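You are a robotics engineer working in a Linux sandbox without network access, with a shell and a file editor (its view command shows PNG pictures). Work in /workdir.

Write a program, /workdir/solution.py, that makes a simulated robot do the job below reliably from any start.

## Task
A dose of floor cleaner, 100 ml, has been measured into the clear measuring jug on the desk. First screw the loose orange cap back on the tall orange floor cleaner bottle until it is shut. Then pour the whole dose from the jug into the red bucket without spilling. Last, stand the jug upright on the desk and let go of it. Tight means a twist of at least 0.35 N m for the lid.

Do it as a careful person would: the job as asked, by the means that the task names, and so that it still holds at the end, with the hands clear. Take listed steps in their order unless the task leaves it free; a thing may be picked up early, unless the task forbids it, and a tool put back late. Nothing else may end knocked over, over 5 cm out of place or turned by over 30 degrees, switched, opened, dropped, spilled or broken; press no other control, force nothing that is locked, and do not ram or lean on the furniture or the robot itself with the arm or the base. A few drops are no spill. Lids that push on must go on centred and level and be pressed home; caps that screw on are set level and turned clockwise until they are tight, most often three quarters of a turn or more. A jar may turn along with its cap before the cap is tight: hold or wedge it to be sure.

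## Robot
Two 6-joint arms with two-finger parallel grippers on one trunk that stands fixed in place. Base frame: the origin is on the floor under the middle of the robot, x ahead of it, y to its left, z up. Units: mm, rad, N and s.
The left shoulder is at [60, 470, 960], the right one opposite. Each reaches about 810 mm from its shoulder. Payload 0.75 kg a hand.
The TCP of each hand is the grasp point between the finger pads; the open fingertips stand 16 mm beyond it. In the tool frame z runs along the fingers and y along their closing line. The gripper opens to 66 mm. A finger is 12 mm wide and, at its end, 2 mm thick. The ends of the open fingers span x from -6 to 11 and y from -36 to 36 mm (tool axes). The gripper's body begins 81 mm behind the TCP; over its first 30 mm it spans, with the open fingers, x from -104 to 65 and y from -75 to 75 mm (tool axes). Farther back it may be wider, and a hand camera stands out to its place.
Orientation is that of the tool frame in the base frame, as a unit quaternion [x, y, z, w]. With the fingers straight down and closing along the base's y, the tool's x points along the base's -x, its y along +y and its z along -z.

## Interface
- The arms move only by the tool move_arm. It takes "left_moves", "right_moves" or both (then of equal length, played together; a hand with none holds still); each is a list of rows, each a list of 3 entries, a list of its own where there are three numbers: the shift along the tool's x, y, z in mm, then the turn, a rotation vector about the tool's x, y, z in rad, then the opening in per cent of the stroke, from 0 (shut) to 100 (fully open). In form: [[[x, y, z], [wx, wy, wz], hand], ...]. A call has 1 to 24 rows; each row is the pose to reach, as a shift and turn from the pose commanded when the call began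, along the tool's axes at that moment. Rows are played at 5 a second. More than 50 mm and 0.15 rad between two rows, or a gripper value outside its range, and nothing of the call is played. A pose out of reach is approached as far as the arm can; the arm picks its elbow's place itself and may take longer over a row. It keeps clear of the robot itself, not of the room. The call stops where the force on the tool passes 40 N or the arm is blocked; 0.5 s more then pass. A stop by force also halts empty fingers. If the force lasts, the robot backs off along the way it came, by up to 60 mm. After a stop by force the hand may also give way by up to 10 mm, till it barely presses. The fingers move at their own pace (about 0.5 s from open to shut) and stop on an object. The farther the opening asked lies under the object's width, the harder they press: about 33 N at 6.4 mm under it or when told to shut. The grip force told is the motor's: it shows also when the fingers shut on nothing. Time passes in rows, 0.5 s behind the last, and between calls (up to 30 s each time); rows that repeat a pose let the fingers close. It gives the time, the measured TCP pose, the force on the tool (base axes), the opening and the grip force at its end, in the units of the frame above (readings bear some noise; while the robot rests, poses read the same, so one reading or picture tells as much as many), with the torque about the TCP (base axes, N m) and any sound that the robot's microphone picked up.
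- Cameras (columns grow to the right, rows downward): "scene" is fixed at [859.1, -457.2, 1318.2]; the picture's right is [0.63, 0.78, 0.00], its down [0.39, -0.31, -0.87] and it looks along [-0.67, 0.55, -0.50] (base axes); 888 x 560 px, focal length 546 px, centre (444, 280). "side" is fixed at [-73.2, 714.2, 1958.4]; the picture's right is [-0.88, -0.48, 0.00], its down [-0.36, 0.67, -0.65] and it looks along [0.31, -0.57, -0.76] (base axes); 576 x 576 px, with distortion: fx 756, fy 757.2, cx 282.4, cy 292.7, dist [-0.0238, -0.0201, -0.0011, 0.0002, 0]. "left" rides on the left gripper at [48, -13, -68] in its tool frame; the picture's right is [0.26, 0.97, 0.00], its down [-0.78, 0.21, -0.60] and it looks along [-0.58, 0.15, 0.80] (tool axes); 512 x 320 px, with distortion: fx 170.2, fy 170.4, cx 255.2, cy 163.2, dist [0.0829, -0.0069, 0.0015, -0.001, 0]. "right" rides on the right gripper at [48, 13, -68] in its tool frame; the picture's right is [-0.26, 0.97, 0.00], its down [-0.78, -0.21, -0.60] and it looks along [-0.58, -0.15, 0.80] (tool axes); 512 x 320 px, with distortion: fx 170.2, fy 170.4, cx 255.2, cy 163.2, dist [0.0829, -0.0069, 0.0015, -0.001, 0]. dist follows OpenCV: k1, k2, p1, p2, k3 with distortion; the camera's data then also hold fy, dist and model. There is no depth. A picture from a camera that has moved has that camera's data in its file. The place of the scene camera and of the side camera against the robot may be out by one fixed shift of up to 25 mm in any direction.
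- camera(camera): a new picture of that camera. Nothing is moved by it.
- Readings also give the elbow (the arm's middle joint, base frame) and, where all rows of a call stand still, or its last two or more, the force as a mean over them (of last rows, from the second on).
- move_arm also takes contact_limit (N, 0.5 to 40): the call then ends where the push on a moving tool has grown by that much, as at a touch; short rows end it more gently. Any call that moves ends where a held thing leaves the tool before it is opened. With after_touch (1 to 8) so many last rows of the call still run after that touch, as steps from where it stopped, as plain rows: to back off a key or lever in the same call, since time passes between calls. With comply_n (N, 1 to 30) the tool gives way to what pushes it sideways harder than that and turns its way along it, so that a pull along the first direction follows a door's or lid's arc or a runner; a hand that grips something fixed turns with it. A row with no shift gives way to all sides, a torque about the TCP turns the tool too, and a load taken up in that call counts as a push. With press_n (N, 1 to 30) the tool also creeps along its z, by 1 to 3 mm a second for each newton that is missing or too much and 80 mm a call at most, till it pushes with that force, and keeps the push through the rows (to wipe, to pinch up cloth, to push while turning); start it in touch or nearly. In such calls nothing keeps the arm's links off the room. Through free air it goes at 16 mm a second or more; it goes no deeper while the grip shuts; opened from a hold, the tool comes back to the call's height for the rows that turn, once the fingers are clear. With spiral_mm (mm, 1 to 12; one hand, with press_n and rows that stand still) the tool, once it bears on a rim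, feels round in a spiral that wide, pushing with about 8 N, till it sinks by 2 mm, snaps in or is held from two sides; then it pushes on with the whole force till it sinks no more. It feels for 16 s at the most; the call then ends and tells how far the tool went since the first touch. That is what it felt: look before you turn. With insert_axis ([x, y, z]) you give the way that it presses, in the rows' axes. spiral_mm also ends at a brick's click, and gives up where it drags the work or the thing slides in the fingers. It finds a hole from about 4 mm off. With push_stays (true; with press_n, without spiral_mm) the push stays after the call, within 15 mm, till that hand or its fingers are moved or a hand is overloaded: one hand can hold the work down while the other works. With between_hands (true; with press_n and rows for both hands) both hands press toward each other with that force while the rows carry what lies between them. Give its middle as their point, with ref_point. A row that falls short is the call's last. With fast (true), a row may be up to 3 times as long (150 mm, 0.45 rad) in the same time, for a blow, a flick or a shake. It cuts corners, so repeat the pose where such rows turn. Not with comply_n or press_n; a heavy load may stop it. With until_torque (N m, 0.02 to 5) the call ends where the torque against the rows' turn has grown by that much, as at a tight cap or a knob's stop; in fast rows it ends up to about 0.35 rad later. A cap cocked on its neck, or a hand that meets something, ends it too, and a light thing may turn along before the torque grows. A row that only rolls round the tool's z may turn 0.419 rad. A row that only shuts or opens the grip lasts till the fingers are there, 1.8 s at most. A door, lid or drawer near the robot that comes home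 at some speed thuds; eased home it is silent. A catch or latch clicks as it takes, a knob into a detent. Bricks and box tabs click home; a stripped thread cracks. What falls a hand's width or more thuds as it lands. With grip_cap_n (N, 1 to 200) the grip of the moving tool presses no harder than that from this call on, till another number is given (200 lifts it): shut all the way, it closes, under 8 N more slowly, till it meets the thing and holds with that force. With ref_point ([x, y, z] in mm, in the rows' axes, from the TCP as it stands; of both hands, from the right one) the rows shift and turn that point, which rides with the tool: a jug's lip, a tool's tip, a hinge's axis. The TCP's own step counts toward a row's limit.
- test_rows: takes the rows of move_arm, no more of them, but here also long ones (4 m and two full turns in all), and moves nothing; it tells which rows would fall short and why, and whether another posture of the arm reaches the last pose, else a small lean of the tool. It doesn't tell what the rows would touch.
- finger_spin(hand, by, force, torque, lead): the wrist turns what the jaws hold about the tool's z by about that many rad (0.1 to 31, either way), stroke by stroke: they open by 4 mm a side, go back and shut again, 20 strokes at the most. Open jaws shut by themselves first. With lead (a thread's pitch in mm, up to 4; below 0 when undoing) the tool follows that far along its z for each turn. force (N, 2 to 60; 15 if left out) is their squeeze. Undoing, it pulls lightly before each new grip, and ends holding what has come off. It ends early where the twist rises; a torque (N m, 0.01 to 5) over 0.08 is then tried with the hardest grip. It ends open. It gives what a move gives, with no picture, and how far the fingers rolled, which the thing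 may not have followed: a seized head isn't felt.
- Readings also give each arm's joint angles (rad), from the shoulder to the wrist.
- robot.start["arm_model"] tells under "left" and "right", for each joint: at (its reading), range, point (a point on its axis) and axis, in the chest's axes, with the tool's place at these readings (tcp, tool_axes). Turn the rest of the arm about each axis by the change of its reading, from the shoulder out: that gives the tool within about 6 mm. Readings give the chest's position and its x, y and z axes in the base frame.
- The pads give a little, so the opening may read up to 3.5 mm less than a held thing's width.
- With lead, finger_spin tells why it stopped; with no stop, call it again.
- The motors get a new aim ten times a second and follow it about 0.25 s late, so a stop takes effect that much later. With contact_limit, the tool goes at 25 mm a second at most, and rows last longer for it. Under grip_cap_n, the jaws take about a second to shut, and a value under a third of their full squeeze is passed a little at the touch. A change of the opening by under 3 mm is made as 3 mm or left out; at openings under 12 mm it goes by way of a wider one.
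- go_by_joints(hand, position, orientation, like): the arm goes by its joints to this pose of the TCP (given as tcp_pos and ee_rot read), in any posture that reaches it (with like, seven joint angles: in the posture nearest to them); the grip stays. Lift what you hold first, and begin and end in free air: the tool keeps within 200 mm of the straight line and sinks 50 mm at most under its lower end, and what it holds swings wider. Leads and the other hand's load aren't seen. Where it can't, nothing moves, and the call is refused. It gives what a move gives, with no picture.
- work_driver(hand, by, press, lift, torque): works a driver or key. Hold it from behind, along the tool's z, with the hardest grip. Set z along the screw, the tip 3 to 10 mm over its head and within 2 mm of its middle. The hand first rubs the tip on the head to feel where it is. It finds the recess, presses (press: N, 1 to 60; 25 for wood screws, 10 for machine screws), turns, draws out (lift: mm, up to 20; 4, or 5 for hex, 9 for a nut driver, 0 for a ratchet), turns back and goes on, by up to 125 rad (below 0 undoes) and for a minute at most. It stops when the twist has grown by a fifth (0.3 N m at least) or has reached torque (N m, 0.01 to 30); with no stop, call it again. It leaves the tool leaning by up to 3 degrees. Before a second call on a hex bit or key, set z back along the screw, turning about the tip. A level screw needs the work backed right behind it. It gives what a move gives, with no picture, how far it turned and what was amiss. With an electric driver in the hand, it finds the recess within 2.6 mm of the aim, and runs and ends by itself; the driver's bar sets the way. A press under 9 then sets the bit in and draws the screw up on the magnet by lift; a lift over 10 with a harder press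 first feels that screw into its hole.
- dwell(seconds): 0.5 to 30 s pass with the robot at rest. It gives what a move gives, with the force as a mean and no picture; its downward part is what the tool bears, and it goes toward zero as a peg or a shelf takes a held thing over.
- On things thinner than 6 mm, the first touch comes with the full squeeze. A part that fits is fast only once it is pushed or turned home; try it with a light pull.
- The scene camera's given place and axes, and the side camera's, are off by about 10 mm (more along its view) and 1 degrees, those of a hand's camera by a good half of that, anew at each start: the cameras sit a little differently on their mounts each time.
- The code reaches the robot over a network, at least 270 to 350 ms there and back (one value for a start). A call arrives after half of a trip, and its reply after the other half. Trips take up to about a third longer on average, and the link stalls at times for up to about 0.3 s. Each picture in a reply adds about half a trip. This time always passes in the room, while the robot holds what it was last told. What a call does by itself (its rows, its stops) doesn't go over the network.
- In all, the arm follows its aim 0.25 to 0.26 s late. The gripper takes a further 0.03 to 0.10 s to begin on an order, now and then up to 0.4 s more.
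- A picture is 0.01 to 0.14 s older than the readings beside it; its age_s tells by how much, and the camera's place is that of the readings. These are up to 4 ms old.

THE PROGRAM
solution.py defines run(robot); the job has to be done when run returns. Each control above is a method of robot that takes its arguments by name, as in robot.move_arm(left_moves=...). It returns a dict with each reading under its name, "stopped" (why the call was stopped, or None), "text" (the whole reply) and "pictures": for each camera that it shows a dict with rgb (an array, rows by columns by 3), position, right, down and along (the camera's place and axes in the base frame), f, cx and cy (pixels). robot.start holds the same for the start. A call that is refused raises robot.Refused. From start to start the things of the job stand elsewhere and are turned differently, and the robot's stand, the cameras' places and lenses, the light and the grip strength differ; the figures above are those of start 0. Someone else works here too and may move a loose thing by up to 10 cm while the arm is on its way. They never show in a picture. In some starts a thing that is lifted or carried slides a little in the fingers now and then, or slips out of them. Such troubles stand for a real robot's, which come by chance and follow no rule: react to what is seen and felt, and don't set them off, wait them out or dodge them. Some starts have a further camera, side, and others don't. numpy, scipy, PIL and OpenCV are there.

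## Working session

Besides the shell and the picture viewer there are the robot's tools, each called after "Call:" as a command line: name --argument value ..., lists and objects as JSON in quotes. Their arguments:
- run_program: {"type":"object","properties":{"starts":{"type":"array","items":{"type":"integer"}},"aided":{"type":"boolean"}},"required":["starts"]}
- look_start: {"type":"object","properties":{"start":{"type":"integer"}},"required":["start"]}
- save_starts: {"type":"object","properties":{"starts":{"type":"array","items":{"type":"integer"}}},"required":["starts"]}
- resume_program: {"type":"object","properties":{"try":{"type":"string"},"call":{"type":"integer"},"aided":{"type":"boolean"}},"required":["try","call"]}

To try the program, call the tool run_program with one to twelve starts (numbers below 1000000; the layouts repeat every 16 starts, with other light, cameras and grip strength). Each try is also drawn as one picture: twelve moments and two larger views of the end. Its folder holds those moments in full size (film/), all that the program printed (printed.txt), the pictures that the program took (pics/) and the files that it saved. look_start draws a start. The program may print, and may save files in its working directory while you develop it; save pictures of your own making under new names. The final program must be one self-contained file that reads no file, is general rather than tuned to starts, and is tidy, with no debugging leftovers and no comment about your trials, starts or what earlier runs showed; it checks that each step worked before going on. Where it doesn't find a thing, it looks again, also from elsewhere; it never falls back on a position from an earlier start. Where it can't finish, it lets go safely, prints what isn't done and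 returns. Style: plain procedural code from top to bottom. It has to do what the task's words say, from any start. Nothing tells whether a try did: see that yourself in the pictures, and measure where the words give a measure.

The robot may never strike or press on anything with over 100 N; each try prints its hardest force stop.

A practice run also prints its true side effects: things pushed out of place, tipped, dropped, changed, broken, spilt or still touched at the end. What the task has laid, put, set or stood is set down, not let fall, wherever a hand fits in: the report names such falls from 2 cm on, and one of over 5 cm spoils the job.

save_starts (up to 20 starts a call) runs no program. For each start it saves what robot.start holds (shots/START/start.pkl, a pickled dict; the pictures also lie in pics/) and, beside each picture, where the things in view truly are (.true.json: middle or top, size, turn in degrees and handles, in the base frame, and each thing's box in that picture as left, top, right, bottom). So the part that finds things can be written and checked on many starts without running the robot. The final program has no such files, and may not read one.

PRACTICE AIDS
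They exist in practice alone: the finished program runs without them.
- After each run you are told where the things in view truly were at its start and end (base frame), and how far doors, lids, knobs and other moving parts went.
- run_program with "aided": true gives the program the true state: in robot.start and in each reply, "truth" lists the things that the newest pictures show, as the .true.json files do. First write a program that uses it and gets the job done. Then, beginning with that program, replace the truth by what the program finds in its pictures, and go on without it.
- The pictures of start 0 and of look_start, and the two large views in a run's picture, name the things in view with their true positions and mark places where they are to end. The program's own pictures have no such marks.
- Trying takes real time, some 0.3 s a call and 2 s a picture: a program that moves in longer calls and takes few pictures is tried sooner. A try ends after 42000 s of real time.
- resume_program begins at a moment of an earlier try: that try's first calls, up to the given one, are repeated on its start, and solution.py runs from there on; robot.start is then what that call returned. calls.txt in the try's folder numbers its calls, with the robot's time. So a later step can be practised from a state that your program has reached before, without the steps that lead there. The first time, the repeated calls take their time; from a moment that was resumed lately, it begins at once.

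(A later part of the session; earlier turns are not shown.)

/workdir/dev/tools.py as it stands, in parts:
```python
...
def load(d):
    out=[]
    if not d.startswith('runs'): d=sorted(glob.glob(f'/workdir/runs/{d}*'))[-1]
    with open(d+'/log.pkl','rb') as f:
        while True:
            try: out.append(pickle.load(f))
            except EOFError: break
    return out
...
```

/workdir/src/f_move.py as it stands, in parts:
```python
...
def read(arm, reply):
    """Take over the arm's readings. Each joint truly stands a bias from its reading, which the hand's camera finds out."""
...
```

```bash
cd /workdir && cat src/a_math.py src/b_pic.py src/c_find.py
```

```text
"""Screw the cap on the cleaner bottle, pour the jug into the bucket and stand the jug back on the desk.

Lengths are in mm and angles in rad. A pose is a pair (position, rotation matrix) in the base frame.
"""
from itertools import product
from operator import itemgetter

import cv2
import numpy as np
from scipy.linalg import block_diag
from scipy.spatial.distance import cdist
from scipy.spatial.transform import Rotation

UP = np.array([0.0, 0.0, 1.0])


class Failed(Exception):
    """A step went wrong in a way that it cannot put right by itself."""


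# ---------------------------------------------------------------- small geometry

def unit(v):
    return np.asarray(v, float) / np.maximum(np.linalg.norm(v, axis=-1, keepdims=True), 1e-9)


def wrap(angle):
    return (angle + np.pi) % (2 * np.pi) - np.pi


def heading(v):
    return np.arctan2(v[..., 1], v[..., 0])


def toward(angle):
    return np.array([np.cos(angle), np.sin(angle), 0.0])


def at_height(p, z):
    return np.array([p[0], p[1], z], float)


def rot(vector):
    return Rotation.from_rotvec(vector).as_matrix()


def rot_vector(R):
    return Rotation.from_matrix(R).as_rotvec()


def rot_y(angle):
    return rot(np.multiply.outer(angle, [0.0, 1.0, 0.0]))


def rot_z(angle):
    return rot(np.multiply.outer(angle, UP))


def ring(a, z, b=None, power=2.0, n=72):
    """Points of a level circle, or of a rounded oval with half axes a and b."""
    t = np.arange(n) * 2 * np.pi / n
    r = (np.abs(np.cos(t)) ** power + np.abs(np.sin(t)) ** power) ** (-1 / power)
    return np.column_stack([a * r * np.cos(t), (b or a) * r * np.sin(t), np.full(n, float(z))])


def solve(residual, x, prior, doubt):
    """Robust Gauss-Newton fit from x, with a prior of covariance doubt; residuals are in units of their noise.

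    Gives the fit and its covariance."""
    root = np.linalg.cholesky(doubt)
    for _ in range(3):
        r = residual(x)
        J = np.column_stack([(residual(x + 1e-3 * d) - r) * 1e3 for d in root.T])
        w = 1 / (1 + (r / 2) ** 2)
        gain = root @ np.linalg.inv(J.T @ (J * w[:, None]) + np.eye(len(x)))
        x = x - gain @ (J.T @ (w * r) + np.linalg.solve(root, x - prior))
    return x, gain @ root.T


def variances(*sigmas):
    return np.diag(np.square(sigmas))


# ---------------------------------------------------------------- pictures

def make_view(picture):
    """A picture with its camera model and maps of how orange, red and blue each pixel is."""
    u, _, vt = np.linalg.svd(np.column_stack([picture['right'], picture['down'], picture['along']]))
    image = picture['rgb'].astype(np.float32)
    r, g, b = cv2.split(cv2.GaussianBlur(image, (0, 0), 0.7) + 6)
    warm, yellow, cold = (r - g) / (r + g), (g - b) / (g + b), (b - r) / (b + r)
    orange = np.clip(np.minimum((warm - 0.12) / 0.15, (yellow - 0.18) / 0.25), 0, 1)
    return dict(image=image, p=np.array(picture['position'], float), R=u @ vt,
                focal=np.array([picture['f'], picture.get('fy', picture['f'])]),
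                centre=np.array([picture['cx'], picture['cy']]), dist=np.array(picture.get('dist', np.zeros(5)), float),
                orange=orange, labelled=cv2.morphologyEx(orange, cv2.MORPH_CLOSE, np.ones((7, 7))),
                red=np.clip(np.minimum((warm - 0.2) / 0.2, (0.28 - yellow) / 0.15), 0, 1),
                blue=np.interp(cold, [-0.25, -0.05, 0.15], [0, 0.4, 1]).astype(np.float32),
                warm=np.clip((warm - 0.06) / 0.2, 0, 1), redness=1.4 * (image[..., 0] - image[..., 1]),
                dark=1 - np.sqrt(image.max(2) / 255),
                haze=np.log(b + 20) - 0.6 * np.log(r + 20), clear=np.pad(np.ones_like(r)[3:-3, 3:-3], 3))


def project(view, points):
    X = (points - view['p']) @ view['R']
    depth = np.maximum(X[..., 2], 0.35 * np.hypot(X[..., 0], X[..., 1]) + 1e-6)
    x, y = X[..., 0] / depth, X[..., 1] / depth
    k1, k2, p1, p2, k3 = view['dist']
    q = np.minimum(x * x + y * y, 4)
    s = 1 + q * (k1 + q * (k2 + q * k3))
    return view['centre'] + view['focal'] * np.stack([x * s + 2 * p1 * x * y + p2 * (q + 2 * x * x),
                                                      y * s + 2 * p2 * x * y + p1 * (q + 2 * y * y)], -1)


def sample(image, uv):
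    flat = uv.reshape(-1, 2).astype(np.float32)
    block = np.resize(flat, (len(flat) // 1000 + 1, 1000, 2))
    values = cv2.remap(image, block, None, cv2.INTER_LINEAR, borderMode=cv2.BORDER_REPLICATE)
    return values.reshape((-1,) + image.shape[2:])[:len(flat)].reshape(uv.shape[:-1] + image.shape[2:])


def hidden_by(view, parts, border=3):
    """The view with whatever lies behind these convex parts marked as not clear."""
    clear = view['clear'].copy()
    for part in parts:
        cv2.fillConvexPoly(clear, cv2.convexHull(np.round(project(view, part)).astype(np.int32)), 0.0)
    return dict(view, clear=cv2.erode(clear, np.ones((2 * border + 1,) * 2)))


def normals(uv, ahead):
    along = unit(ahead - uv)
    return np.stack([along[..., 1], -along[..., 0]], -1)


def hull(view, points, n):
    """n evenly spread points on the convex outline of a solid, and their outward normals in the picture."""
    uv = project(view, points)
    k = cv2.convexHull(uv.astype(np.float32), returnPoints=False, clockwise=False)[:, 0]
    k = np.r_[k, k[0]]
    length = np.r_[0, np.cumsum(np.linalg.norm(np.diff(uv[k], axis=0), axis=1) + 1e-9)]
    s = (np.arange(n) + 0.5) / n * length[-1]
    i = np.searchsorted(length, s) - 1
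    share = ((s - length[i]) / (length[i + 1] - length[i]))[:, None]
    return points[k[i]] * (1 - share) + points[k[i + 1]] * share, normals(uv[k[i]], uv[k[i + 1]])


def outline(view, parts, n):
    """The outline of several convex parts taken together."""
    hulls = [hull(view, part, n) for part in parts]
    points, normal = np.vstack([h[0] for h in hulls]), np.vstack([h[1] for h in hulls])
    uv = project(view, points)
    depth = ((uv * normal).sum(1) - uv @ normal.T).reshape(len(uv), len(parts), n).min(2)
    outer = depth.max(1) < 0.3
    return points[outer], normal[outer]


def find_edges(view, uv, normal, span, colour):
    """The clearest step along each normal, and its weight.

    With a colour, only steps out of that colour count; 'glint' asks for a thin bright line instead."""
    t = np.arange(-span - 1.5, span + 1.51, 0.25)
    line = uv[:, None] + normal[:, None] * t[:, None]
    profile = np.atleast_3d(sample(view['redness' if colour == 'warm' else 'image'], line))
    step = np.linalg.norm(profile[:, 2:-10] - profile[:, 10:-2], axis=2)
    if colour == 'glint':
        step = (profile[:, 6:-6] - np.maximum(profile[:, :-12], profile[:, 12:])).sum(2).clip(0)
    elif colour:
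        inner, outer = (np.maximum(sample(view[colour], line), sample(view[colour], line + d * normal[:, None]))
                        for d in (-2, 2))
        step *= np.clip(3 * (inner[:, :-12] - outer[:, 12:]), 0, 1)
    t = t[6:-6]
    k, top = step.argmax(1), step.max(1)
    w = np.maximum(step - 0.7 * top[:, None], 0) * (np.abs(t - t[k][:, None]) < 2) + 1e-9
    edge = uv + normal * ((w * t).sum(1) / w.sum(1))[:, None]
    clear = (sample(view['clear'], uv) > 0.9) & (sample(view['clear'], edge) > 0.9)
    return edge, np.clip((top - 6) / 20, 0, 1) * (k > 0) * (k < len(t) - 1) * clear


# ---------------------------------------------------------------- finding the things

DESK = 730.0
MOUTH, NECK_TOP, CAP_SEAT = 236.0, 248.0, 231.0
CAP_HEIGHT, JUG_HEIGHT, BUCKET_HEIGHT = 24.0, 145.0, 265.0
BOTTLE_RINGS = [ring(a, MOUTH - depth, b, power) for depth, a, b, power in (
    (236, 43.5, 25.2, 2.6), (228, 48.9, 30.2, 2.6), (84, 49.2, 30.5, 2.6), (71, 47.9, 28.8, 2.6), (56, 42.2, 25.2, 2.5),
    (37, 30.1, 21.8, 2.3), (24, 22.7, 18.5, 2.1), (12, 16.5, 16.5, 2), (0, 16.5, 16.5, 2))]
HANDLE = np.array([[-r, 0, z] for r, z in ((67, 135), (73, 135), (79, 134), (85, 132), (90, 129), (94, 123), (96, 115),
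                                           (97, 104), (97, 92), (97, 80), (97, 68), (97, 56), (97, 45))])
SPOUT = np.array([[r, 0, JUG_HEIGHT] for r in (62, 65, 68)])
JUG_WALL = np.vstack([ring(47, 0), ring(58, JUG_HEIGHT)])
JUG_RIM = ring(58, JUG_HEIGHT)[6:-5]
HEADINGS = np.radians(np.arange(0, 360, 2))
SOLIDS = dict(
    bucket=[np.vstack([ring(97, 0), ring(119, 252)]), np.vstack([ring(129.5, 252), ring(129.5, 262)])],
    bottle=[np.vstack(BOTTLE_RINGS[a:b]) for a, b in ((0, 6), (5, 8), (7, 9))],
    cap=[np.vstack([ring(19, 0), ring(19, 22), ring(17.5, CAP_HEIGHT)])],
    jug=[np.vstack([ring(46.2, 2), ring(48.4, 17.5)])])
SOLIDS['shut'] = [*SOLIDS['bottle'][:2], SOLIDS['cap'][0] + CAP_SEAT * UP]
OVAL, LOW = ('bottle', 'shut'), ('cap', 'jug')
COLOUR = dict(bucket='red', bottle='labelled', cap='orange', jug='blue', shut='labelled')
EDGE_COLOUR = dict(COLOUR, cap='warm')
ALIKE = 9  # so many neighbouring edge points err alike, and count as one
KNOWN_DOUBT, NEW_DOUBT = variances(4, 4, 0.12), variances(120, 120, 1.0)


def standing(points, spot):
    """Points of a thing's model when it stands on the desk at spot = (x, y, turn)."""
    c, s = np.cos(spot[2]), np.sin(spot[2])
    return points @ np.array([[c, s, 0], [-s, c, 0], [0, 0, 1]]) + [spot[0], spot[1], DESK]


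def solid(name, spot):
    return [standing(part, spot) for part in SOLIDS[name]]


def fill(view, name, spot, shifts):
    """For each shift of a thing from its spot: how well its colour fills its outline and ends there, and how much of it is in view."""
    points, normal = outline(view, solid(name, spot), 30)
    inset = normal * np.maximum(1.8, 5 * view['focal'][0] / np.linalg.norm(points - view['p'], axis=1))[:, None]
    uv = project(view, points + shifts[:, None])
    clear, colour = sample(view['clear'], uv), view[COLOUR[name]]
    inner = (sample(colour, uv - inset) + sample(colour, uv - 2.2 * inset)) / 2
    return (clear * (inner - sample(colour, uv + inset))).mean(1), clear.mean(1)


def level_shifts(radius, step):
    steps = np.arange(-radius, radius + 1, step)
    return np.array(list(product(steps, steps, [0.0])))


def search(view, name, near, radius, turns, step):
    """The best spot for a thing within radius of near, after its score."""
    shifts, found = level_shifts(radius, step), []
    for turn in turns:
        filled, clear = fill(view, name, (*near[:2], turn), shifts)
        score = filled / np.maximum(clear, 0.6)
        found.append((score.max(), np.r_[near[:2] + shifts[score.argmax(), :2], turn]))
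    return max(found, key=itemgetter(0))


def search_desk(view, name):
    """Search all of the desk that the arms can work on."""
    turns = np.arange(8 if name in OVAL else 1) * np.pi / 8
    tiles = product(range(260, 561, 100), range(-400, 401, 100))
    spot = max((search(view, name, tile, 50, turns[::2], 7) for tile in tiles), key=itemgetter(0))[1]
    return search(view, name, spot, 12, turns, 3)


def placed(view, fix):
    """The view with its camera shifted by fix[:3] and turned by fix[3:]."""
    return dict(view, p=view['p'] + fix[:3], R=rot(fix[3:]) @ view['R'])


def edge_model(view, name, spot):
    """Model points of a thing's edges in this view, with their normals and the colour that ends there."""
    points, normal = outline(view, solid(name, spot), 50 if name in OVAL else 90)
    edges = [((points - [spot[0], spot[1], DESK]) @ rot_z(spot[2]), normal, EDGE_COLOUR[name])]
    above, rim, colour = view['p'][2] - DESK - MOUTH, None, None
    if name == 'bottle' and above > 30:
        rim = ring(15.4 if above < 160 else 16.5, MOUTH)  # from close by, the inner edge of the rim is the clearer one
    elif name == 'jug' and np.linalg.norm(view['p'] - at_height(spot, DESK + JUG_HEIGHT)) < 230:
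        rim, colour = JUG_RIM, 'glint'
    if rim is not None:
        uv = project(view, standing(rim, spot))
        edges.append((rim, normals(uv, uv + np.gradient(uv, axis=0)), colour))
    return edges


def fit(view, spots, known, doubt, start):
    """Fit the camera's fix, which has the covariance doubt, and the things' spots to the edges in the picture.

    Gives the fix, its covariance, the spots and, for each thing, the shares of its edges that are in view and that matched."""
    names = list(spots)
    prior = np.concatenate([np.zeros(6), *spots.values()])
    doubt = block_diag(doubt, *(KNOWN_DOUBT if name in known else NEW_DOUBT for name in names))
    x = np.r_[start, prior[6:]]

    def where(x, k, points):
        return standing(points, x[6 + 3 * k:9 + 3 * k])

    def misses(x):
        camera = placed(view, x[:6])
        return np.concatenate([((project(camera, where(x, k, points)) - edge) * normal).sum(1)
                               for k, points, normal, edge in found]) / noise

    for span in (10, 7, 5, 3, 3, 3):
        seen, found, facts = placed(view, x[:6]), [], []
        for k, name in enumerate(names):
            for points, normal, colour in edge_model(seen, name, x[6 + 3 * k:9 + 3 * k]):
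                uv, per_mm = project(seen, where(x, k, points)), view['focal'][0] / np.linalg.norm(where(x, k, points) - seen['p'], axis=1)
                edge, weight = find_edges(view, uv, normal, span, colour)
                found.append((k, points, normal, edge))
                facts.append([np.full(len(uv), k), sample(view['clear'], uv), weight, np.hypot(0.15 * span, 0.5 * per_mm)])
        owner, clear, weight, noise = np.hstack(facts)
        x, left_over = solve(lambda x: misses(x) * weight, x, prior, doubt / ALIKE)
    matched = (np.abs(misses(x)) < 2) & (weight > 0)
    return (x[:6], ALIKE * left_over[:6, :6], {name: x[6 + 3 * k:9 + 3 * k] for k, name in enumerate(names)},
            {name: (clear[owner == k].mean(), matched[owner == k].mean()) for k, name in enumerate(names)})


def find_shift(view, points, colour, reach):
    """How far a small round solid, seen from close by, is from where these points have it. None if it is not there."""
    rim, normal = hull(view, points, 72)
    steps, fits = np.arange(-reach, reach + 0.1, 1.5), []

    def misses(shift):
        return ((project(view, rim + shift) - edge) * normal).sum(1)

    for depth in steps[::2]:
        shifts = np.array(list(product(steps, steps, [depth]))) @ view['R'].T
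        uv = project(view, rim + shifts[:, None])
        step = sample(view[colour], uv - 1.5 * normal) - sample(view[colour], uv + 1.5 * normal)
        shift = shifts[(sample(view['clear'], uv) * np.sqrt(step.clip(0))).sum(1).argmax()]
        for span in (3, 2, 2):
            edge, weight = find_edges(view, project(view, rim + shift), normal, span, colour)
            shift = solve(lambda shift: misses(shift) * weight / (0.2 * span), shift, np.zeros(3), np.eye(3) * (reach / 3) ** 2)[0]
        fits.append((np.mean(weight * np.exp(-misses(shift) ** 2)) - 0.03 * np.sum((shift / reach) ** 2), shift))
    match, shift = max(fits, key=itemgetter(0))
    return shift if match > 0.15 else None


def handle_votes(view, spots):
    """Votes for and against each heading of the jug, by the faint ridge of haze that its handle and spout make."""
    spot, votes = spots['jug'], 0.0
    nearer = [name for name in spots if name not in LOW and np.linalg.norm(spots[name][:2] - view['p'][:2])
              < np.linalg.norm(spot[:2] - view['p'][:2]) + 30]
    clear = hidden_by(view, [part for name in nearer for part in solid(name, spots[name])], 1)['clear']
    clear *= 0.35 + 0.65 * hidden_by(view, [standing(JUG_WALL, spot)], 0)['clear']
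    for middle in (HANDLE[:6], HANDLE[6:], SPOUT):
        points = np.array([standing(middle, (*spot[:2], turn)) for turn in HEADINGS])
        uv, scale = project(view, points), view['focal'][0] / ((points - view['p']) @ view['R'][:, 2]).clip(20)
        along = np.gradient(uv, axis=1)
        across = normals(uv, uv + along) * scale[..., None]
        slack = np.array([0.0] if middle is SPOUT else [-4.0, 0.0, 4.0])
        places = uv + np.multiply.outer(np.add.outer([0, 16, -16], slack), across)
        haze = sample(view['haze'], places)
        left, right = haze[0] - haze[1:]
        on_liquid = sample(view['blue'], places[1:]).min(0) > 0.7
        ridge = np.where(on_liquid, np.minimum(np.abs(left), np.abs(right)) * (left * right > 0), np.minimum(left, right))
        weight = np.minimum(np.linalg.norm(along, axis=2) / (4 * scale), 1) * sample(clear, places[0]) * sample(view['clear'], places).min(0)
        votes = votes + (((np.clip(ridge / 0.06, 0, 1) - 0.3) * weight).sum(2) - np.abs(slack)[:, None] / 16).max(0)
    return votes


def jug_heading(votes):
    """The heading of the jug's spout that has the most votes, and its lead over the other headings."""
    apart = wrap(HEADINGS - HEADINGS[votes.argmax()])
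    weight = np.maximum(votes - votes.max() + 0.25 * np.ptp(votes), 0) * (np.abs(apart) < 0.25) + 1e-9 * (apart == 0)
    return wrap(HEADINGS[votes.argmax()] + apart @ weight / weight.sum()), votes.max() - votes[np.abs(apart) > 0.4].max()


def match_things(view, known, wanted, doubt, tip):
    """Search and fit the things, beginning with the camera tipped by so much. Gives the match and what find_things gives."""
    spots, start = dict(known), np.r_[0, 0, 0, tip]
    if known:
        spread = np.sqrt(max(doubt[0, 0], doubt[1, 1]) + 200 ** 2 * max(doubt[3, 3], doubt[4, 4]) + KNOWN_DOUBT[0, 0])
        shifts = level_shifts(min(3 * spread, 75), 3)
        score = sum(fill(placed(view, start), name, spot, shifts)[0] for name, spot in known.items())
        start[:3] = -shifts[(score - 0.02 * np.sum((shifts / spread) ** 2, 1)).argmax()]
    for name in sorted(wanted, key=lambda name: name in LOW):
        tall = [part for other in spots if name in LOW and other not in LOW for part in solid(other, spots[other])]
        score, spot = search_desk(hidden_by(placed(view, start), tall, 1), name)
        if score > 0.38:
            spots[name] = spot
    while spots:
        fix, left_over, fitted, shares = fit(view, spots, known, doubt, start)
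        match = {name: matched / max(in_view, 0.2 if name in known else 0.4) for name, (in_view, matched) in shares.items()}
        worst = min(match, key=match.get)
        if match[worst] > 0.4:
            return sum(np.sqrt(matched) for _, matched in shares.values()) - 0.02 * fix @ np.linalg.solve(doubt, fix), fix, left_over, fitted
        del spots[worst]
    return -np.inf, np.zeros(6), doubt, {}


def find_things(view, known, wanted, doubt):
    """Find the known things near their spots, which tells where the camera truly is, and the wanted ones anywhere on the desk.

    Gives the camera's fix, its covariance and the spots of the things found."""
    tips = [(0, 0, 0)] + [(0.045, 0, 0), (-0.045, 0, 0), (0, 0.045, 0), (0, -0.045, 0)] * int(doubt[3, 3] + doubt[4, 4] > 0.03 ** 2)
    return max((match_things(view, known, wanted, doubt, tip) for tip in tips), key=itemgetter(0))[1:]
```

```bash
cd /workdir && cat dev/env.py dev/trace.py dev/log.py dev/wrap.py dev/build.sh; ls runs/034_start8 runs/034_start8/film
```

```text
import sys; sys.path.insert(0,'/workdir/dev')
from tools import *
import time
for _f in sorted(glob.glob('/workdir/src/*.py')): exec(compile(open(_f).read(),_f,'exec'))
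def shot(st):
    S=pickle.load(open(f'/workdir/shots/{st}/start.pkl','rb')); T={}
    for f in glob.glob(f'/workdir/shots/{st}/pics/*.true.json'):
        for t in json.load(open(f))['things']: T[t['name']]=t
    return S,spots_of(T.values())
def spots_of(ts):
    o={}
    for t in ts:
        k={'cleaner bottle':'bottle','measuring jug':'jug','bucket':'bucket','lid':'cap'}.get(t['name'])
        if k:
            o[k]=np.r_[t['centre'][:2],np.radians(t['yaw'])]
            if k=='jug': o[k][2]+=np.pi; o[k][:2]+=14.7*toward(o[k][2])[:2]
    return o
def overlay(view,fix,spots,s=1,box=None):
    v=placed(view,fix); im=view['image'].astype(np.uint8); off=(0,0)
    if box is not None: im=im[box[1]:box[3],box[0]:box[2]]; off=box[:2]
    im=big(im,s)
    for n,sp in spots.items():
        for pts,nr,c in edge_model(v,n,sp):
            uv=project(v,standing(pts,sp)); draw(im,uv[sample(view['clear'],uv)>.5][::2],s,off=off,dots=True)
    return im

CAPS={0:(320,-230),1:(320,-180),2:(370,-130),3:(320,-180),4:(370,-130),5:(320,-180),6:(270,-230),7:(320,-130),8:(320,-130),9:(270,-230),10:(320,-180),11:(320,-180),12:(370,-180),13:(270,-230),14:(320,-130),15:(320,-180)}
def layout(st):
    T=shot(st)[1]; T['cap']=np.r_[CAPS[st],0.]; return T
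class Fake:
    def __init__(s,L): s.start=L[0][2]; s.pic=None
    def camera(s,camera): return s.pic
def replay(run):
    """yields (i, camera name, arm (or right), truth spots) at each camera call, with arms read up to there"""
    L=load(run); rb=Fake(L); A=dict(zip(SIDE,make_arms(rb)))
    for i,(n,kw,o) in enumerate(L):
        if n=='camera':
            rb.pic=o; yield i,kw['camera'],A.get(kw['camera'],A['right']),spots_of(o.get('truth') or [])
        else:
            for a in A.values(): read(a,o)
def moves(run,a=0,b=None):
    for i,(n,kw,o) in list(enumerate(load(run)))[a:b]:
        if n=='camera': print(i,'cam',kw['camera'])
        else:
            h='left' if 'left_moves' in kw or kw.get('hand')=='left' else 'right'
            print(i,n[:4],h,o[h+'_tcp_pos'],'F',o[h+'_force'],'Tz',o[h+'_wrist_torque'][2],'w',o[h+'_gripper_width'],(o['stopped'] or '')[:40])

class Replayer:
    """a robot that answers with the logged replies, in order"""
    class Refused(Exception): pass
    def __init__(s,run): s.L=load(run); s.start=s.L[0][2]; s.n=0; s.last=s.start
    def __getattr__(s,name):
        def call(**kw):
            s.n+=1
            if s.n<len(s.L) and s.L[s.n][0]=='refused': raise s.Refused(s.L[s.n][2])
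            if s.n>=len(s.L) or s.L[s.n][0]!=name: raise StopIteration(f'diverged at {s.n} {name}')
            return s.L[s.n][2]
        return call
def cases(pat='*'):
    for f in sorted(glob.glob(f'/workdir/dev/cases/{pat}.pkl')): yield from pickle.load(open(f,'rb'))
def view_of(c): return dict(make_view(c['pic']),p=c['p'],R=c['R'],clear=c['clear'].astype(np.float32))
# usage: trace.py RUN 'python code' : replays a run through its own code (NEW=1: current src) after exec-ing the hook code
exec(open('/workdir/dev/env.py').read())
RUN=sys.argv[1].rstrip('/')
if not os.environ.get('NEW'): exec(open(RUN+'/solution.py').read().split('import pickle\n')[0])
RB=Replayer(RUN)
def T():
    for n,kw,o in RB.L[RB.n::-1]:
        if n!='refused' and o.get('truth'): 
            t=spots_of(o['truth']); t['shut']=t.get('bottle'); return t
def looks(a=0,b=1e9,show=False):
    global look,find_things
    _l,_f=look,find_things
    def find_things(view,known,wanted,doubt):
        r=_f(view,known,wanted,doubt); LAST[:]=[view,known,r]; return r
    def look(arm,needed=None,wanted=(),adrift=1.0):
        try: return _l(arm,needed,wanted,adrift)
        finally:
            view,known,(f,_,s)=LAST; t=T()
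            if a<=RB.n<=b:
                print(RB.n,arm['hand'][0],needed or '','fix',f[:3].round().astype(int),(f[3:]*1e3).round().astype(int),'b',(arm['bias']*1e3).round().astype(int),' '.join(n[:3]+(str((arm['things'][n]-t[n])[:2].round().astype(int)) if t.get(n) is not None else '')+('%.2f'%wrap(arm['things'][n][2]-t[n][2]) if n=='jug' and n in t else '') for n in s))
                im=overlay(view,f,s); w=placed(view,f)
                for n in known:
                    if n not in s: draw(im,project(w,outline(w,solid(n,known[n]),30)[0]),1,(255,0,255),dots=True)
                cv2.putText(im,str(RB.n),(4,310),0,.7,(255,255,0),2); IMS.append(im)
            if RB.n>=b: raise StopIteration('past')
LAST=[]; IMS=[]
exec(sys.argv[2])
import io,contextlib
try: run(RB)
except (StopIteration,RuntimeError) as e: print('end:',e)
if IMS: sheet(IMS[-12:],3)
import pickle
class Log:
    def __init__(self, robot):
        self.r = robot; self.start = robot.start; self.Refused = robot.Refused; self.n = 0; self.last = robot.start
        self.f = open('log.pkl', 'wb'); pickle.dump(('start', {}, robot.start), self.f)
    def __getattr__(self, name):
        fn = getattr(self.r, name)
        def call(**kw):
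            try: out = fn(**kw)
            except self.Refused as e: pickle.dump(('refused', kw, str(e)), self.f); self.n += 1; raise
            self.n += 1
            if name != 'camera': self.last = out
            if name != 'camera' and (out.get('stopped') and 'torque grew' not in out['stopped'] or 'out of reach' in out['text']): print(' !%d' % self.n, (out.get('stopped') or ': reach').split(': ')[1][:22], end=';')
            pickle.dump((name, kw, out), self.f); self.f.flush()
            return out
        return call
_run, _feel, _blue, _stroke, _hook, _grasp = run, feel_down, blue_in_jug, stroke, hook_cap, grasp
AH = []
def tru(arm):
    return {t['name'].split()[-1]: t for t in arm['robot'].last.get('truth') or []}
def hook_cap(right, R, ahead, neck):
    AH[:] = [ahead]; ok = _hook(right, R, ahead, neck); AH.clear(); print(' hook', ok, '#%d' % right['robot'].n); return ok
def feel_down(arm, lowest):
    r = _feel(arm, lowest); o = ' f%s%.0f' % ('' if r else '-no', arm['p'][2] - lowest)
    if AH and 'truth' in arm['robot'].start:
        T = {t['name'].split()[-1]: t for t in arm['robot'].r.camera(camera='right').get('truth') or []}
        if 'lid' in T and 'bottle' in T:
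            c = np.array(T['lid']['centre']); d = c - T['bottle']['centre']
            o += ' u%.0f s%.0f z%.0f t%d' % (d @ AH[0], d @ np.cross(UP, AH[0]), c[2], T['lid']['tilt'])
    print(o, end=';'); return r
def blue_in_jug(left):
    b = _blue(left); print(' blue %.2f' % b, end=';'); return b
def stroke(right, turn):
    r = _stroke(right, turn); print(' %.2f%s' % (r[0], '!' * r[1]), end=''); return r
def grasp(arm, name, width):
    try: _grasp(arm, name, width)
    finally: print(' %s#%d w%.1f' % (name, arm['robot'].n, arm['width']), end=';')
def run(robot): _run(Log(robot))
#!/bin/sh
cd /workdir && cat $(for f in src/*.py; do echo $f; done) "$@" > solution.py && python3 -m py_compile solution.py && rm -rf __pycache__
runs/034_start8:
calls.txt
film
film.png
log.pkl
pics
printed.txt
solution.py

runs/034_start8/film:
00_0s.png
01_20s.png
02_51s.png
03_71s.png
04_106s.png
05_135s.png
06_180s.png
07_226s.png
08_309s.png
09_341s.png
10_431s.png
11_455s.png
```

View /workdir/runs/034_start8/film.png

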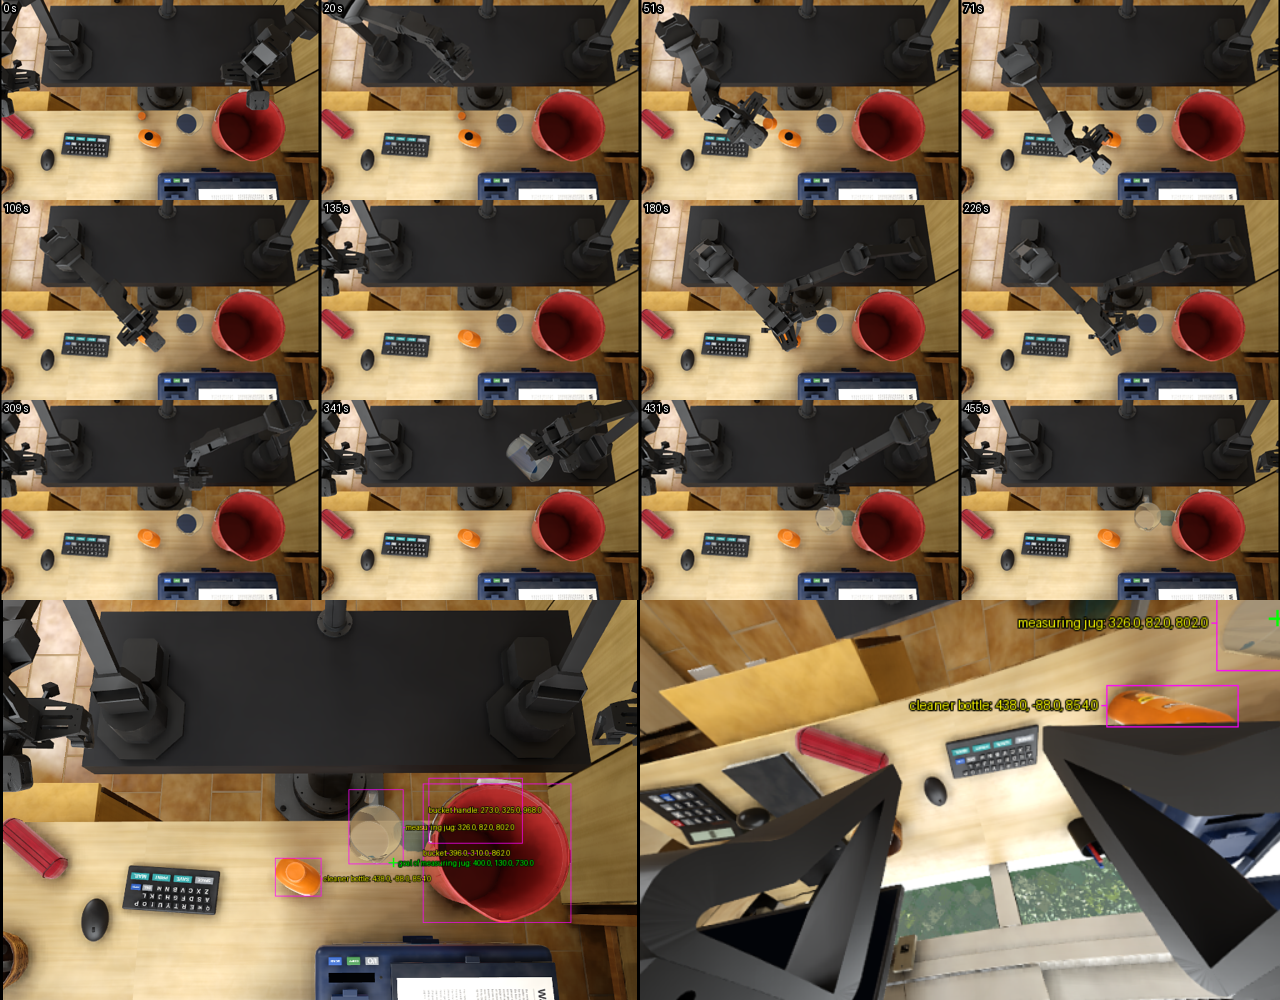

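```bash
cd /workdir && cat runs/034_start8/printed.txt; python3 -c "
exec(open('dev/env.py').read())
L=load('runs/034_start8')
for i,(n,kw,o) in enumerate(L):
    if i<140 or n=='refused': continue
    T={t['name']:t for t in o.get('truth') or []}
    j=T.get('measuring jug')
    js='' if not j else str(np.round(j['centre']).astype(int))+' yaw %s tilt %s'%(j.get('yaw'),j.get('tilt'))
    if n=='camera': print(i,'cam',kw['camera'],js)
    else: print(i,n[:4],'L' if 'left_moves' in kw else 'R',len(kw.get('left_moves',[])),o['t'],np.round(o['left_tcp_pos']).astype(int),'F',np.round(o['left_force']).astype(int),'w',o['left_gripper_width'],o['left_grip_force'],(o['stopped'] or '')[:30],js)
" | head -90
```

```text
 cap#22 w38.5; f17 u18 s4 z987 t26; f9 u1 s2 z973 t1; hook True #62
 2.39 !117 the force on the tool ; 1.29 1.48! 0.13! jug#164 w17.4; blue 0.79; blue 0.30; !183 the force on the tool ;Trouble in standing the jug on the desk: the left arm was stopped on its way.
 !186 the force on the tool ;The left arm is not clear yet: the left arm was stopped on its way.
 !188 the force on the tool ;The left arm is not clear yet: the left arm was stopped on its way.
 !190 the force on the tool ;The left arm is not clear yet: the left arm was stopped on its way.
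 !191 the force on the tool ;Trouble in standing the jug on the desk: the left arm was stopped on its way.
 !195 the force on the tool ;The left arm is not clear yet: the left arm was stopped on its way.
 !198 the force on the tool ;The left arm is not clear yet: the left arm was stopped on its way.
 f-no-1;The cap is tight, the dose is in the bucket and the jug stands on the desk.
140 move R 0 281.0 [ 244  435 1183] F [6 0 5] w 66.0 0.0  [345  90 802] yaw 180.0 tilt 0
141 cam right [345  90 802] yaw 180.0 tilt 0
142 move R 0 284.9 [ 244  435 1183] F [ 5 -1  4] w 66.0 0.0  [345  90 802] yaw 180.0 tilt 0
143 cam right [345  90 802] yaw 180.0 tilt 0
144 move R 0 291.0 [ 244  435 1182] F [ 3 -1  2] w 66.0 0.0  [345  90 802] yaw 180.0 tilt 0
145 move L 22 296.4 [ 288  139 1124] F [ -7  13 -10] w 66.0 0.0  [345  90 802] yaw 180.0 tilt 0
146 cam left [345  90 802] yaw 180.0 tilt 0
147 move L 10 300.1 [ 300  143 1117] F [  8 -12  10] w 66.0 0.1  [345  90 802] yaw 180.0 tilt 0
148 cam left [345  90 802] yaw 180.0 tilt 0
149 move L 4 303.1 [ 300  143 1116] F [  8 -13  10] w 50.0 0.1  [345  90 802] yaw 180.0 tilt 0
150 move L 23 308.7 [235  91 948] F [ 1 -3  6] w 50.0 0.1  [345  90 802] yaw 180.0 tilt 0
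151 cam scene [345  90 802] yaw 180.0 tilt 0
152 cam left [345  90 802] yaw 180.0 tilt 0
153 move L 4 311.8 [259  92 892] F [ 0 -3  7] w 50.0 0.0  [345  90 802] yaw 180.0 tilt 0
154 move L 2 313.1 [257  92 890] F [ 2 -8  4] w 50.0 0.1  [345  90 802] yaw 180.0 tilt 0
155 move L 2 314.4 [256  96 890] F [-1  6 -3] w 50.0 0.2  [345  90 802] yaw 180.0 tilt 0
156 move L 2 315.7 [255  90 891] F [ 0  4 -2] w 50.0 0.0  [345  90 802] yaw 180.0 tilt 0
157 cam left [345  90 802] yaw 180.0 tilt 0
158 move L 3 318.0 [272  92 866] F [-1 -4  6] w 50.0 0.1  [345  90 802] yaw 180.0 tilt 0
159 move L 2 319.3 [274  92 863] F [-5 12  3] w 50.0 0.1  [345  90 802] yaw 180.0 tilt 0
160 move L 2 320.6 [274  90 864] F [-3  8 -2] w 50.0 0.1  [345  90 802] yaw 180.0 tilt 0
161 move L 2 321.9 [274  90 864] F [  4 -10  -1] w 50.0 0.0  [345  90 802] yaw 180.0 tilt 0
162 move L 2 323.2 [273  91 864] F [ 4 -9 -1] w 50.0 0.0  [345  90 802] yaw 180.0 tilt 0
163 move L 4 324.9 [280  94 852] F [-1 -3  6] w 50.0 0.1  [345  90 802] yaw 180.0 tilt 0
164 move L 4 327.0 [279  94 851] F [-1  3  5] w 17.4 23.1  [345  91 803] yaw 178.0 tilt 0
165 move L 6 329.3 [279  96 868] F [  1   2 -13] w 17.3 22.8  [344  94 819] yaw 178.0 tilt 2
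166 cam left [344  93 819] yaw 178.0 tilt 2
167 cam scene [344  93 819] yaw 178.0 tilt 2
168 move L 24 336.4 [ 218   94 1085] F [  1  -2 -10] w 17.3 23.1  [ 217   90 1009] yaw -166.0 tilt 54
169 move L 15 340.3 [ 161  163 1134] F [  7 -14   8] w 17.3 23.4  [ 143  144 1063] yaw -148.0 tilt 73
170 cam scene [ 143  144 1063] yaw -148.0 tilt 73
171 move L 14 344.7 [ 274  182 1197] F [-12   8 -16] w 17.2 22.9  [ 251  136 1139] yaw 82.0 tilt 94
172 cam scene [ 251  136 1139] yaw 82.0 tilt 94
173 move L 24 351.1 [ 338  232 1198] F [16 -5  8] w 17.1 23.3  [ 322  167 1157] yaw 79.0 tilt 112
174 move L 24 356.8 [ 362  307 1195] F [ 2 -2  4] w 17.1 23.5  [ 347  230 1185] yaw 81.0 tilt 137
175 move L 10 359.7 [ 368  330 1195] F [ 0 -3  1] w 17.1 23.0  [ 352  253 1197] yaw 81.0 tilt 146
176 dwel R 0 364.6 [ 368  330 1194] F [-2 -1  0] w 17.1 23.0  [ 352  253 1196] yaw 81.0 tilt 146
177 move L 24 370.4 [ 351  258 1192] F [-10   3 -10] w 17.1 22.5  [ 337  187 1160] yaw 80.0 tilt 120
178 move L 24 376.1 [ 304  194 1197] F [-12   8 -15] w 16.9 23.0  [ 287  140 1142] yaw 86.0 tilt 98
179 move L 24 381.8 [ 164  160 1121] F [  7 -13   7] w 16.9 23.1  [ 151  143 1048] yaw -145.0 tilt 69
180 move L 24 387.5 [ 270   65 1027] F [ 1 -4  6] w 16.9 23.1  [293  61 956] yaw 177.0 tilt 34
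181 move L 15 391.5 [279  81 895] F [-4 -5 31] w 16.6 23.4  [300  77 825] yaw 174.0 tilt 35
182 cam left [300  77 825] yaw 174.0 tilt 35
183 move L 5 394.0 [284  82 896] F [0 2 1] w 16.6 22.8 stopped in row 5 (left hand):  [303  78 826] yaw 174.0 tilt 37
184 move R 0 395.7 [283  82 896] F [-1  2  1] w 16.6 22.7  [303  78 826] yaw 174.0 tilt 37
185 move L 5 397.5 [286  85 896] F [-9  8 34] w 16.6 23.2  [304  79 826] yaw 174.0 tilt 37
186 move L 2 398.8 [285  86 896] F [-1  2  0] w 16.2 22.9 stopped in row 2 (left hand):  [305  80 826] yaw 175.0 tilt 37
187 move L 6 400.9 [280  77 899] F [-1  5 -6] w 15.9 23.1  [306  72 831] yaw 174.0 tilt 33
188 move L 5 402.7 [283  84 892] F [ 1  2 -2] w 15.9 22.2 stopped in row 5 (left hand):  [307  78 825] yaw 175.0 tilt 34
189 move L 5 404.6 [281  84 891] F [-4 -2 33] w 15.6 22.7  [306  79 825] yaw 176.0 tilt 34
190 move L 2 406.0 [280  85 890] F [-1  3 -2] w 15.4 23.5 stopped in row 2 (left hand):  [306  79 825] yaw 176.0 tilt 33
191 move L 4 407.8 [280  85 890] F [-1  1  0] w 15.4 22.8 stopped in row 4 (left hand):  [306  79 825] yaw 176.0 tilt 33
192 move R 0 409.5 [280  85 890] F [-1  2 -1] w 15.3 22.6  [306  79 825] yaw 176.0 tilt 33
193 move L 6 411.6 [280  81 893] F [ 0  3 -8] w 15.3 22.9  [307  75 828] yaw 174.0 tilt 32
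194 move L 6 413.8 [277  86 887] F [-9 -3 38] w 15.3 22.8  [305  80 824] yaw 175.0 tilt 32
195 move L 2 415.1 [277  87 887] F [-2  2  0] w 15.1 23.0 stopped in row 2 (left hand):  [306  80 824] yaw 176.0 tilt 32
196 move L 5 416.9 [279  79 893] F [ 0  4 -9] w 15.0 23.2  [309  71 831] yaw 173.0 tilt 30
197 move L 6 419.0 [276  86 885] F [-10  -4  35] w 15.1 22.8  [307  79 824] yaw 175.0 tilt 30
198 move L 2 420.2 [276  86 885] F [ 0  2 -1] w 14.8 22.9 stopped in row 2 (left hand):  [307  79 824] yaw 175.0 tilt 30
199 move L 4 421.9 [278  77 890] F [  0   1 -10] w 14.8 22.5  [310  69 830] yaw 173.0 tilt 29
200 move L 6 424.0 [276  83 881] F [-9 -8 33] w 14.8 23.6  [310  75 823] yaw 175.0 tilt 28
201 move L 2 425.3 [284 107 848] F [ 0 -4  5] w 14.6 23.2  [338 100 811] yaw 176.0 tilt 9
202 move L 3 426.8 [277  96 864] F [  0   3 -10] w 14.5 23.0  [324  90 818] yaw 176.0 tilt 17
203 move L 2 428.2 [278  95 865] F [-4 10  2] w 14.5 22.7  [325  87 819] yaw 176.0 tilt 16
204 move L 5 430.1 [276  96 857] F [ 1 -4  7] w 14.4 22.8  [326  88 815] yaw 176.0 tilt 14
205 move L 1 431.3 [276  96 856] F [-1 -3  6] w 14.4 23.3  [327  88 814] yaw 176.0 tilt 13
206 move L 1 432.4 [276  96 854] F [-1 -3  7] w 14.4 23.3  [327  88 814] yaw 176.0 tilt 12
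207 move L 1 433.5 [277  96 852] F [-1 -4  6] w 14.4 23.3  [328  88 813] yaw 176.0 tilt 11
208 move L 1 434.8 [277  96 851] F [ 0 -2  6] w 14.4 23.0  [329  88 812] yaw 176.0 tilt 10
209 move L 1 435.8 [277  96 848] F [-2  1  7] w 14.4 23.0  [330  89 811] yaw 176.0 tilt 9
210 move L 1 437.0 [277  96 846] F [-2  2  5] w 14.4 23.8  [331  89 810] yaw 176.0 tilt 8
211 move L 1 438.1 [277  96 844] F [-2  1  6] w 14.4 23.0  [331  88 810] yaw 176.0 tilt 7
212 move L 1 439.3 [277  96 842] F [-2  3  6] w 14.4 23.2  [332  88 809] yaw 175.0 tilt 6
213 move L 4 441.7 [277  96 842] F [ 0 -1 -1] w 50.4 0.2  [328  81 802] yaw -177.0 tilt 0
214 move L 5 443.6 [244  95 911] F [ 0  2 -9] w 50.4 0.1  [326  82 802] yaw -179.0 tilt 0
215 move L 24 449.4 [ 309  329 1142] F [  0  -2 -10] w 50.4 0.1  [326  82 802] yaw -179.0 tilt 0
216 move L 14 453.1 [ 249  439 1177] F [ 0 -2 -8] w 50.4 0.0  [326  82 802] yaw -179.0 tilt 0
217 move L 4 454.9 [ 248  439 1178] F [ 2 -2 -7] w 66.0 0.1  [326  82 802] yaw -179.0 tilt 0
```

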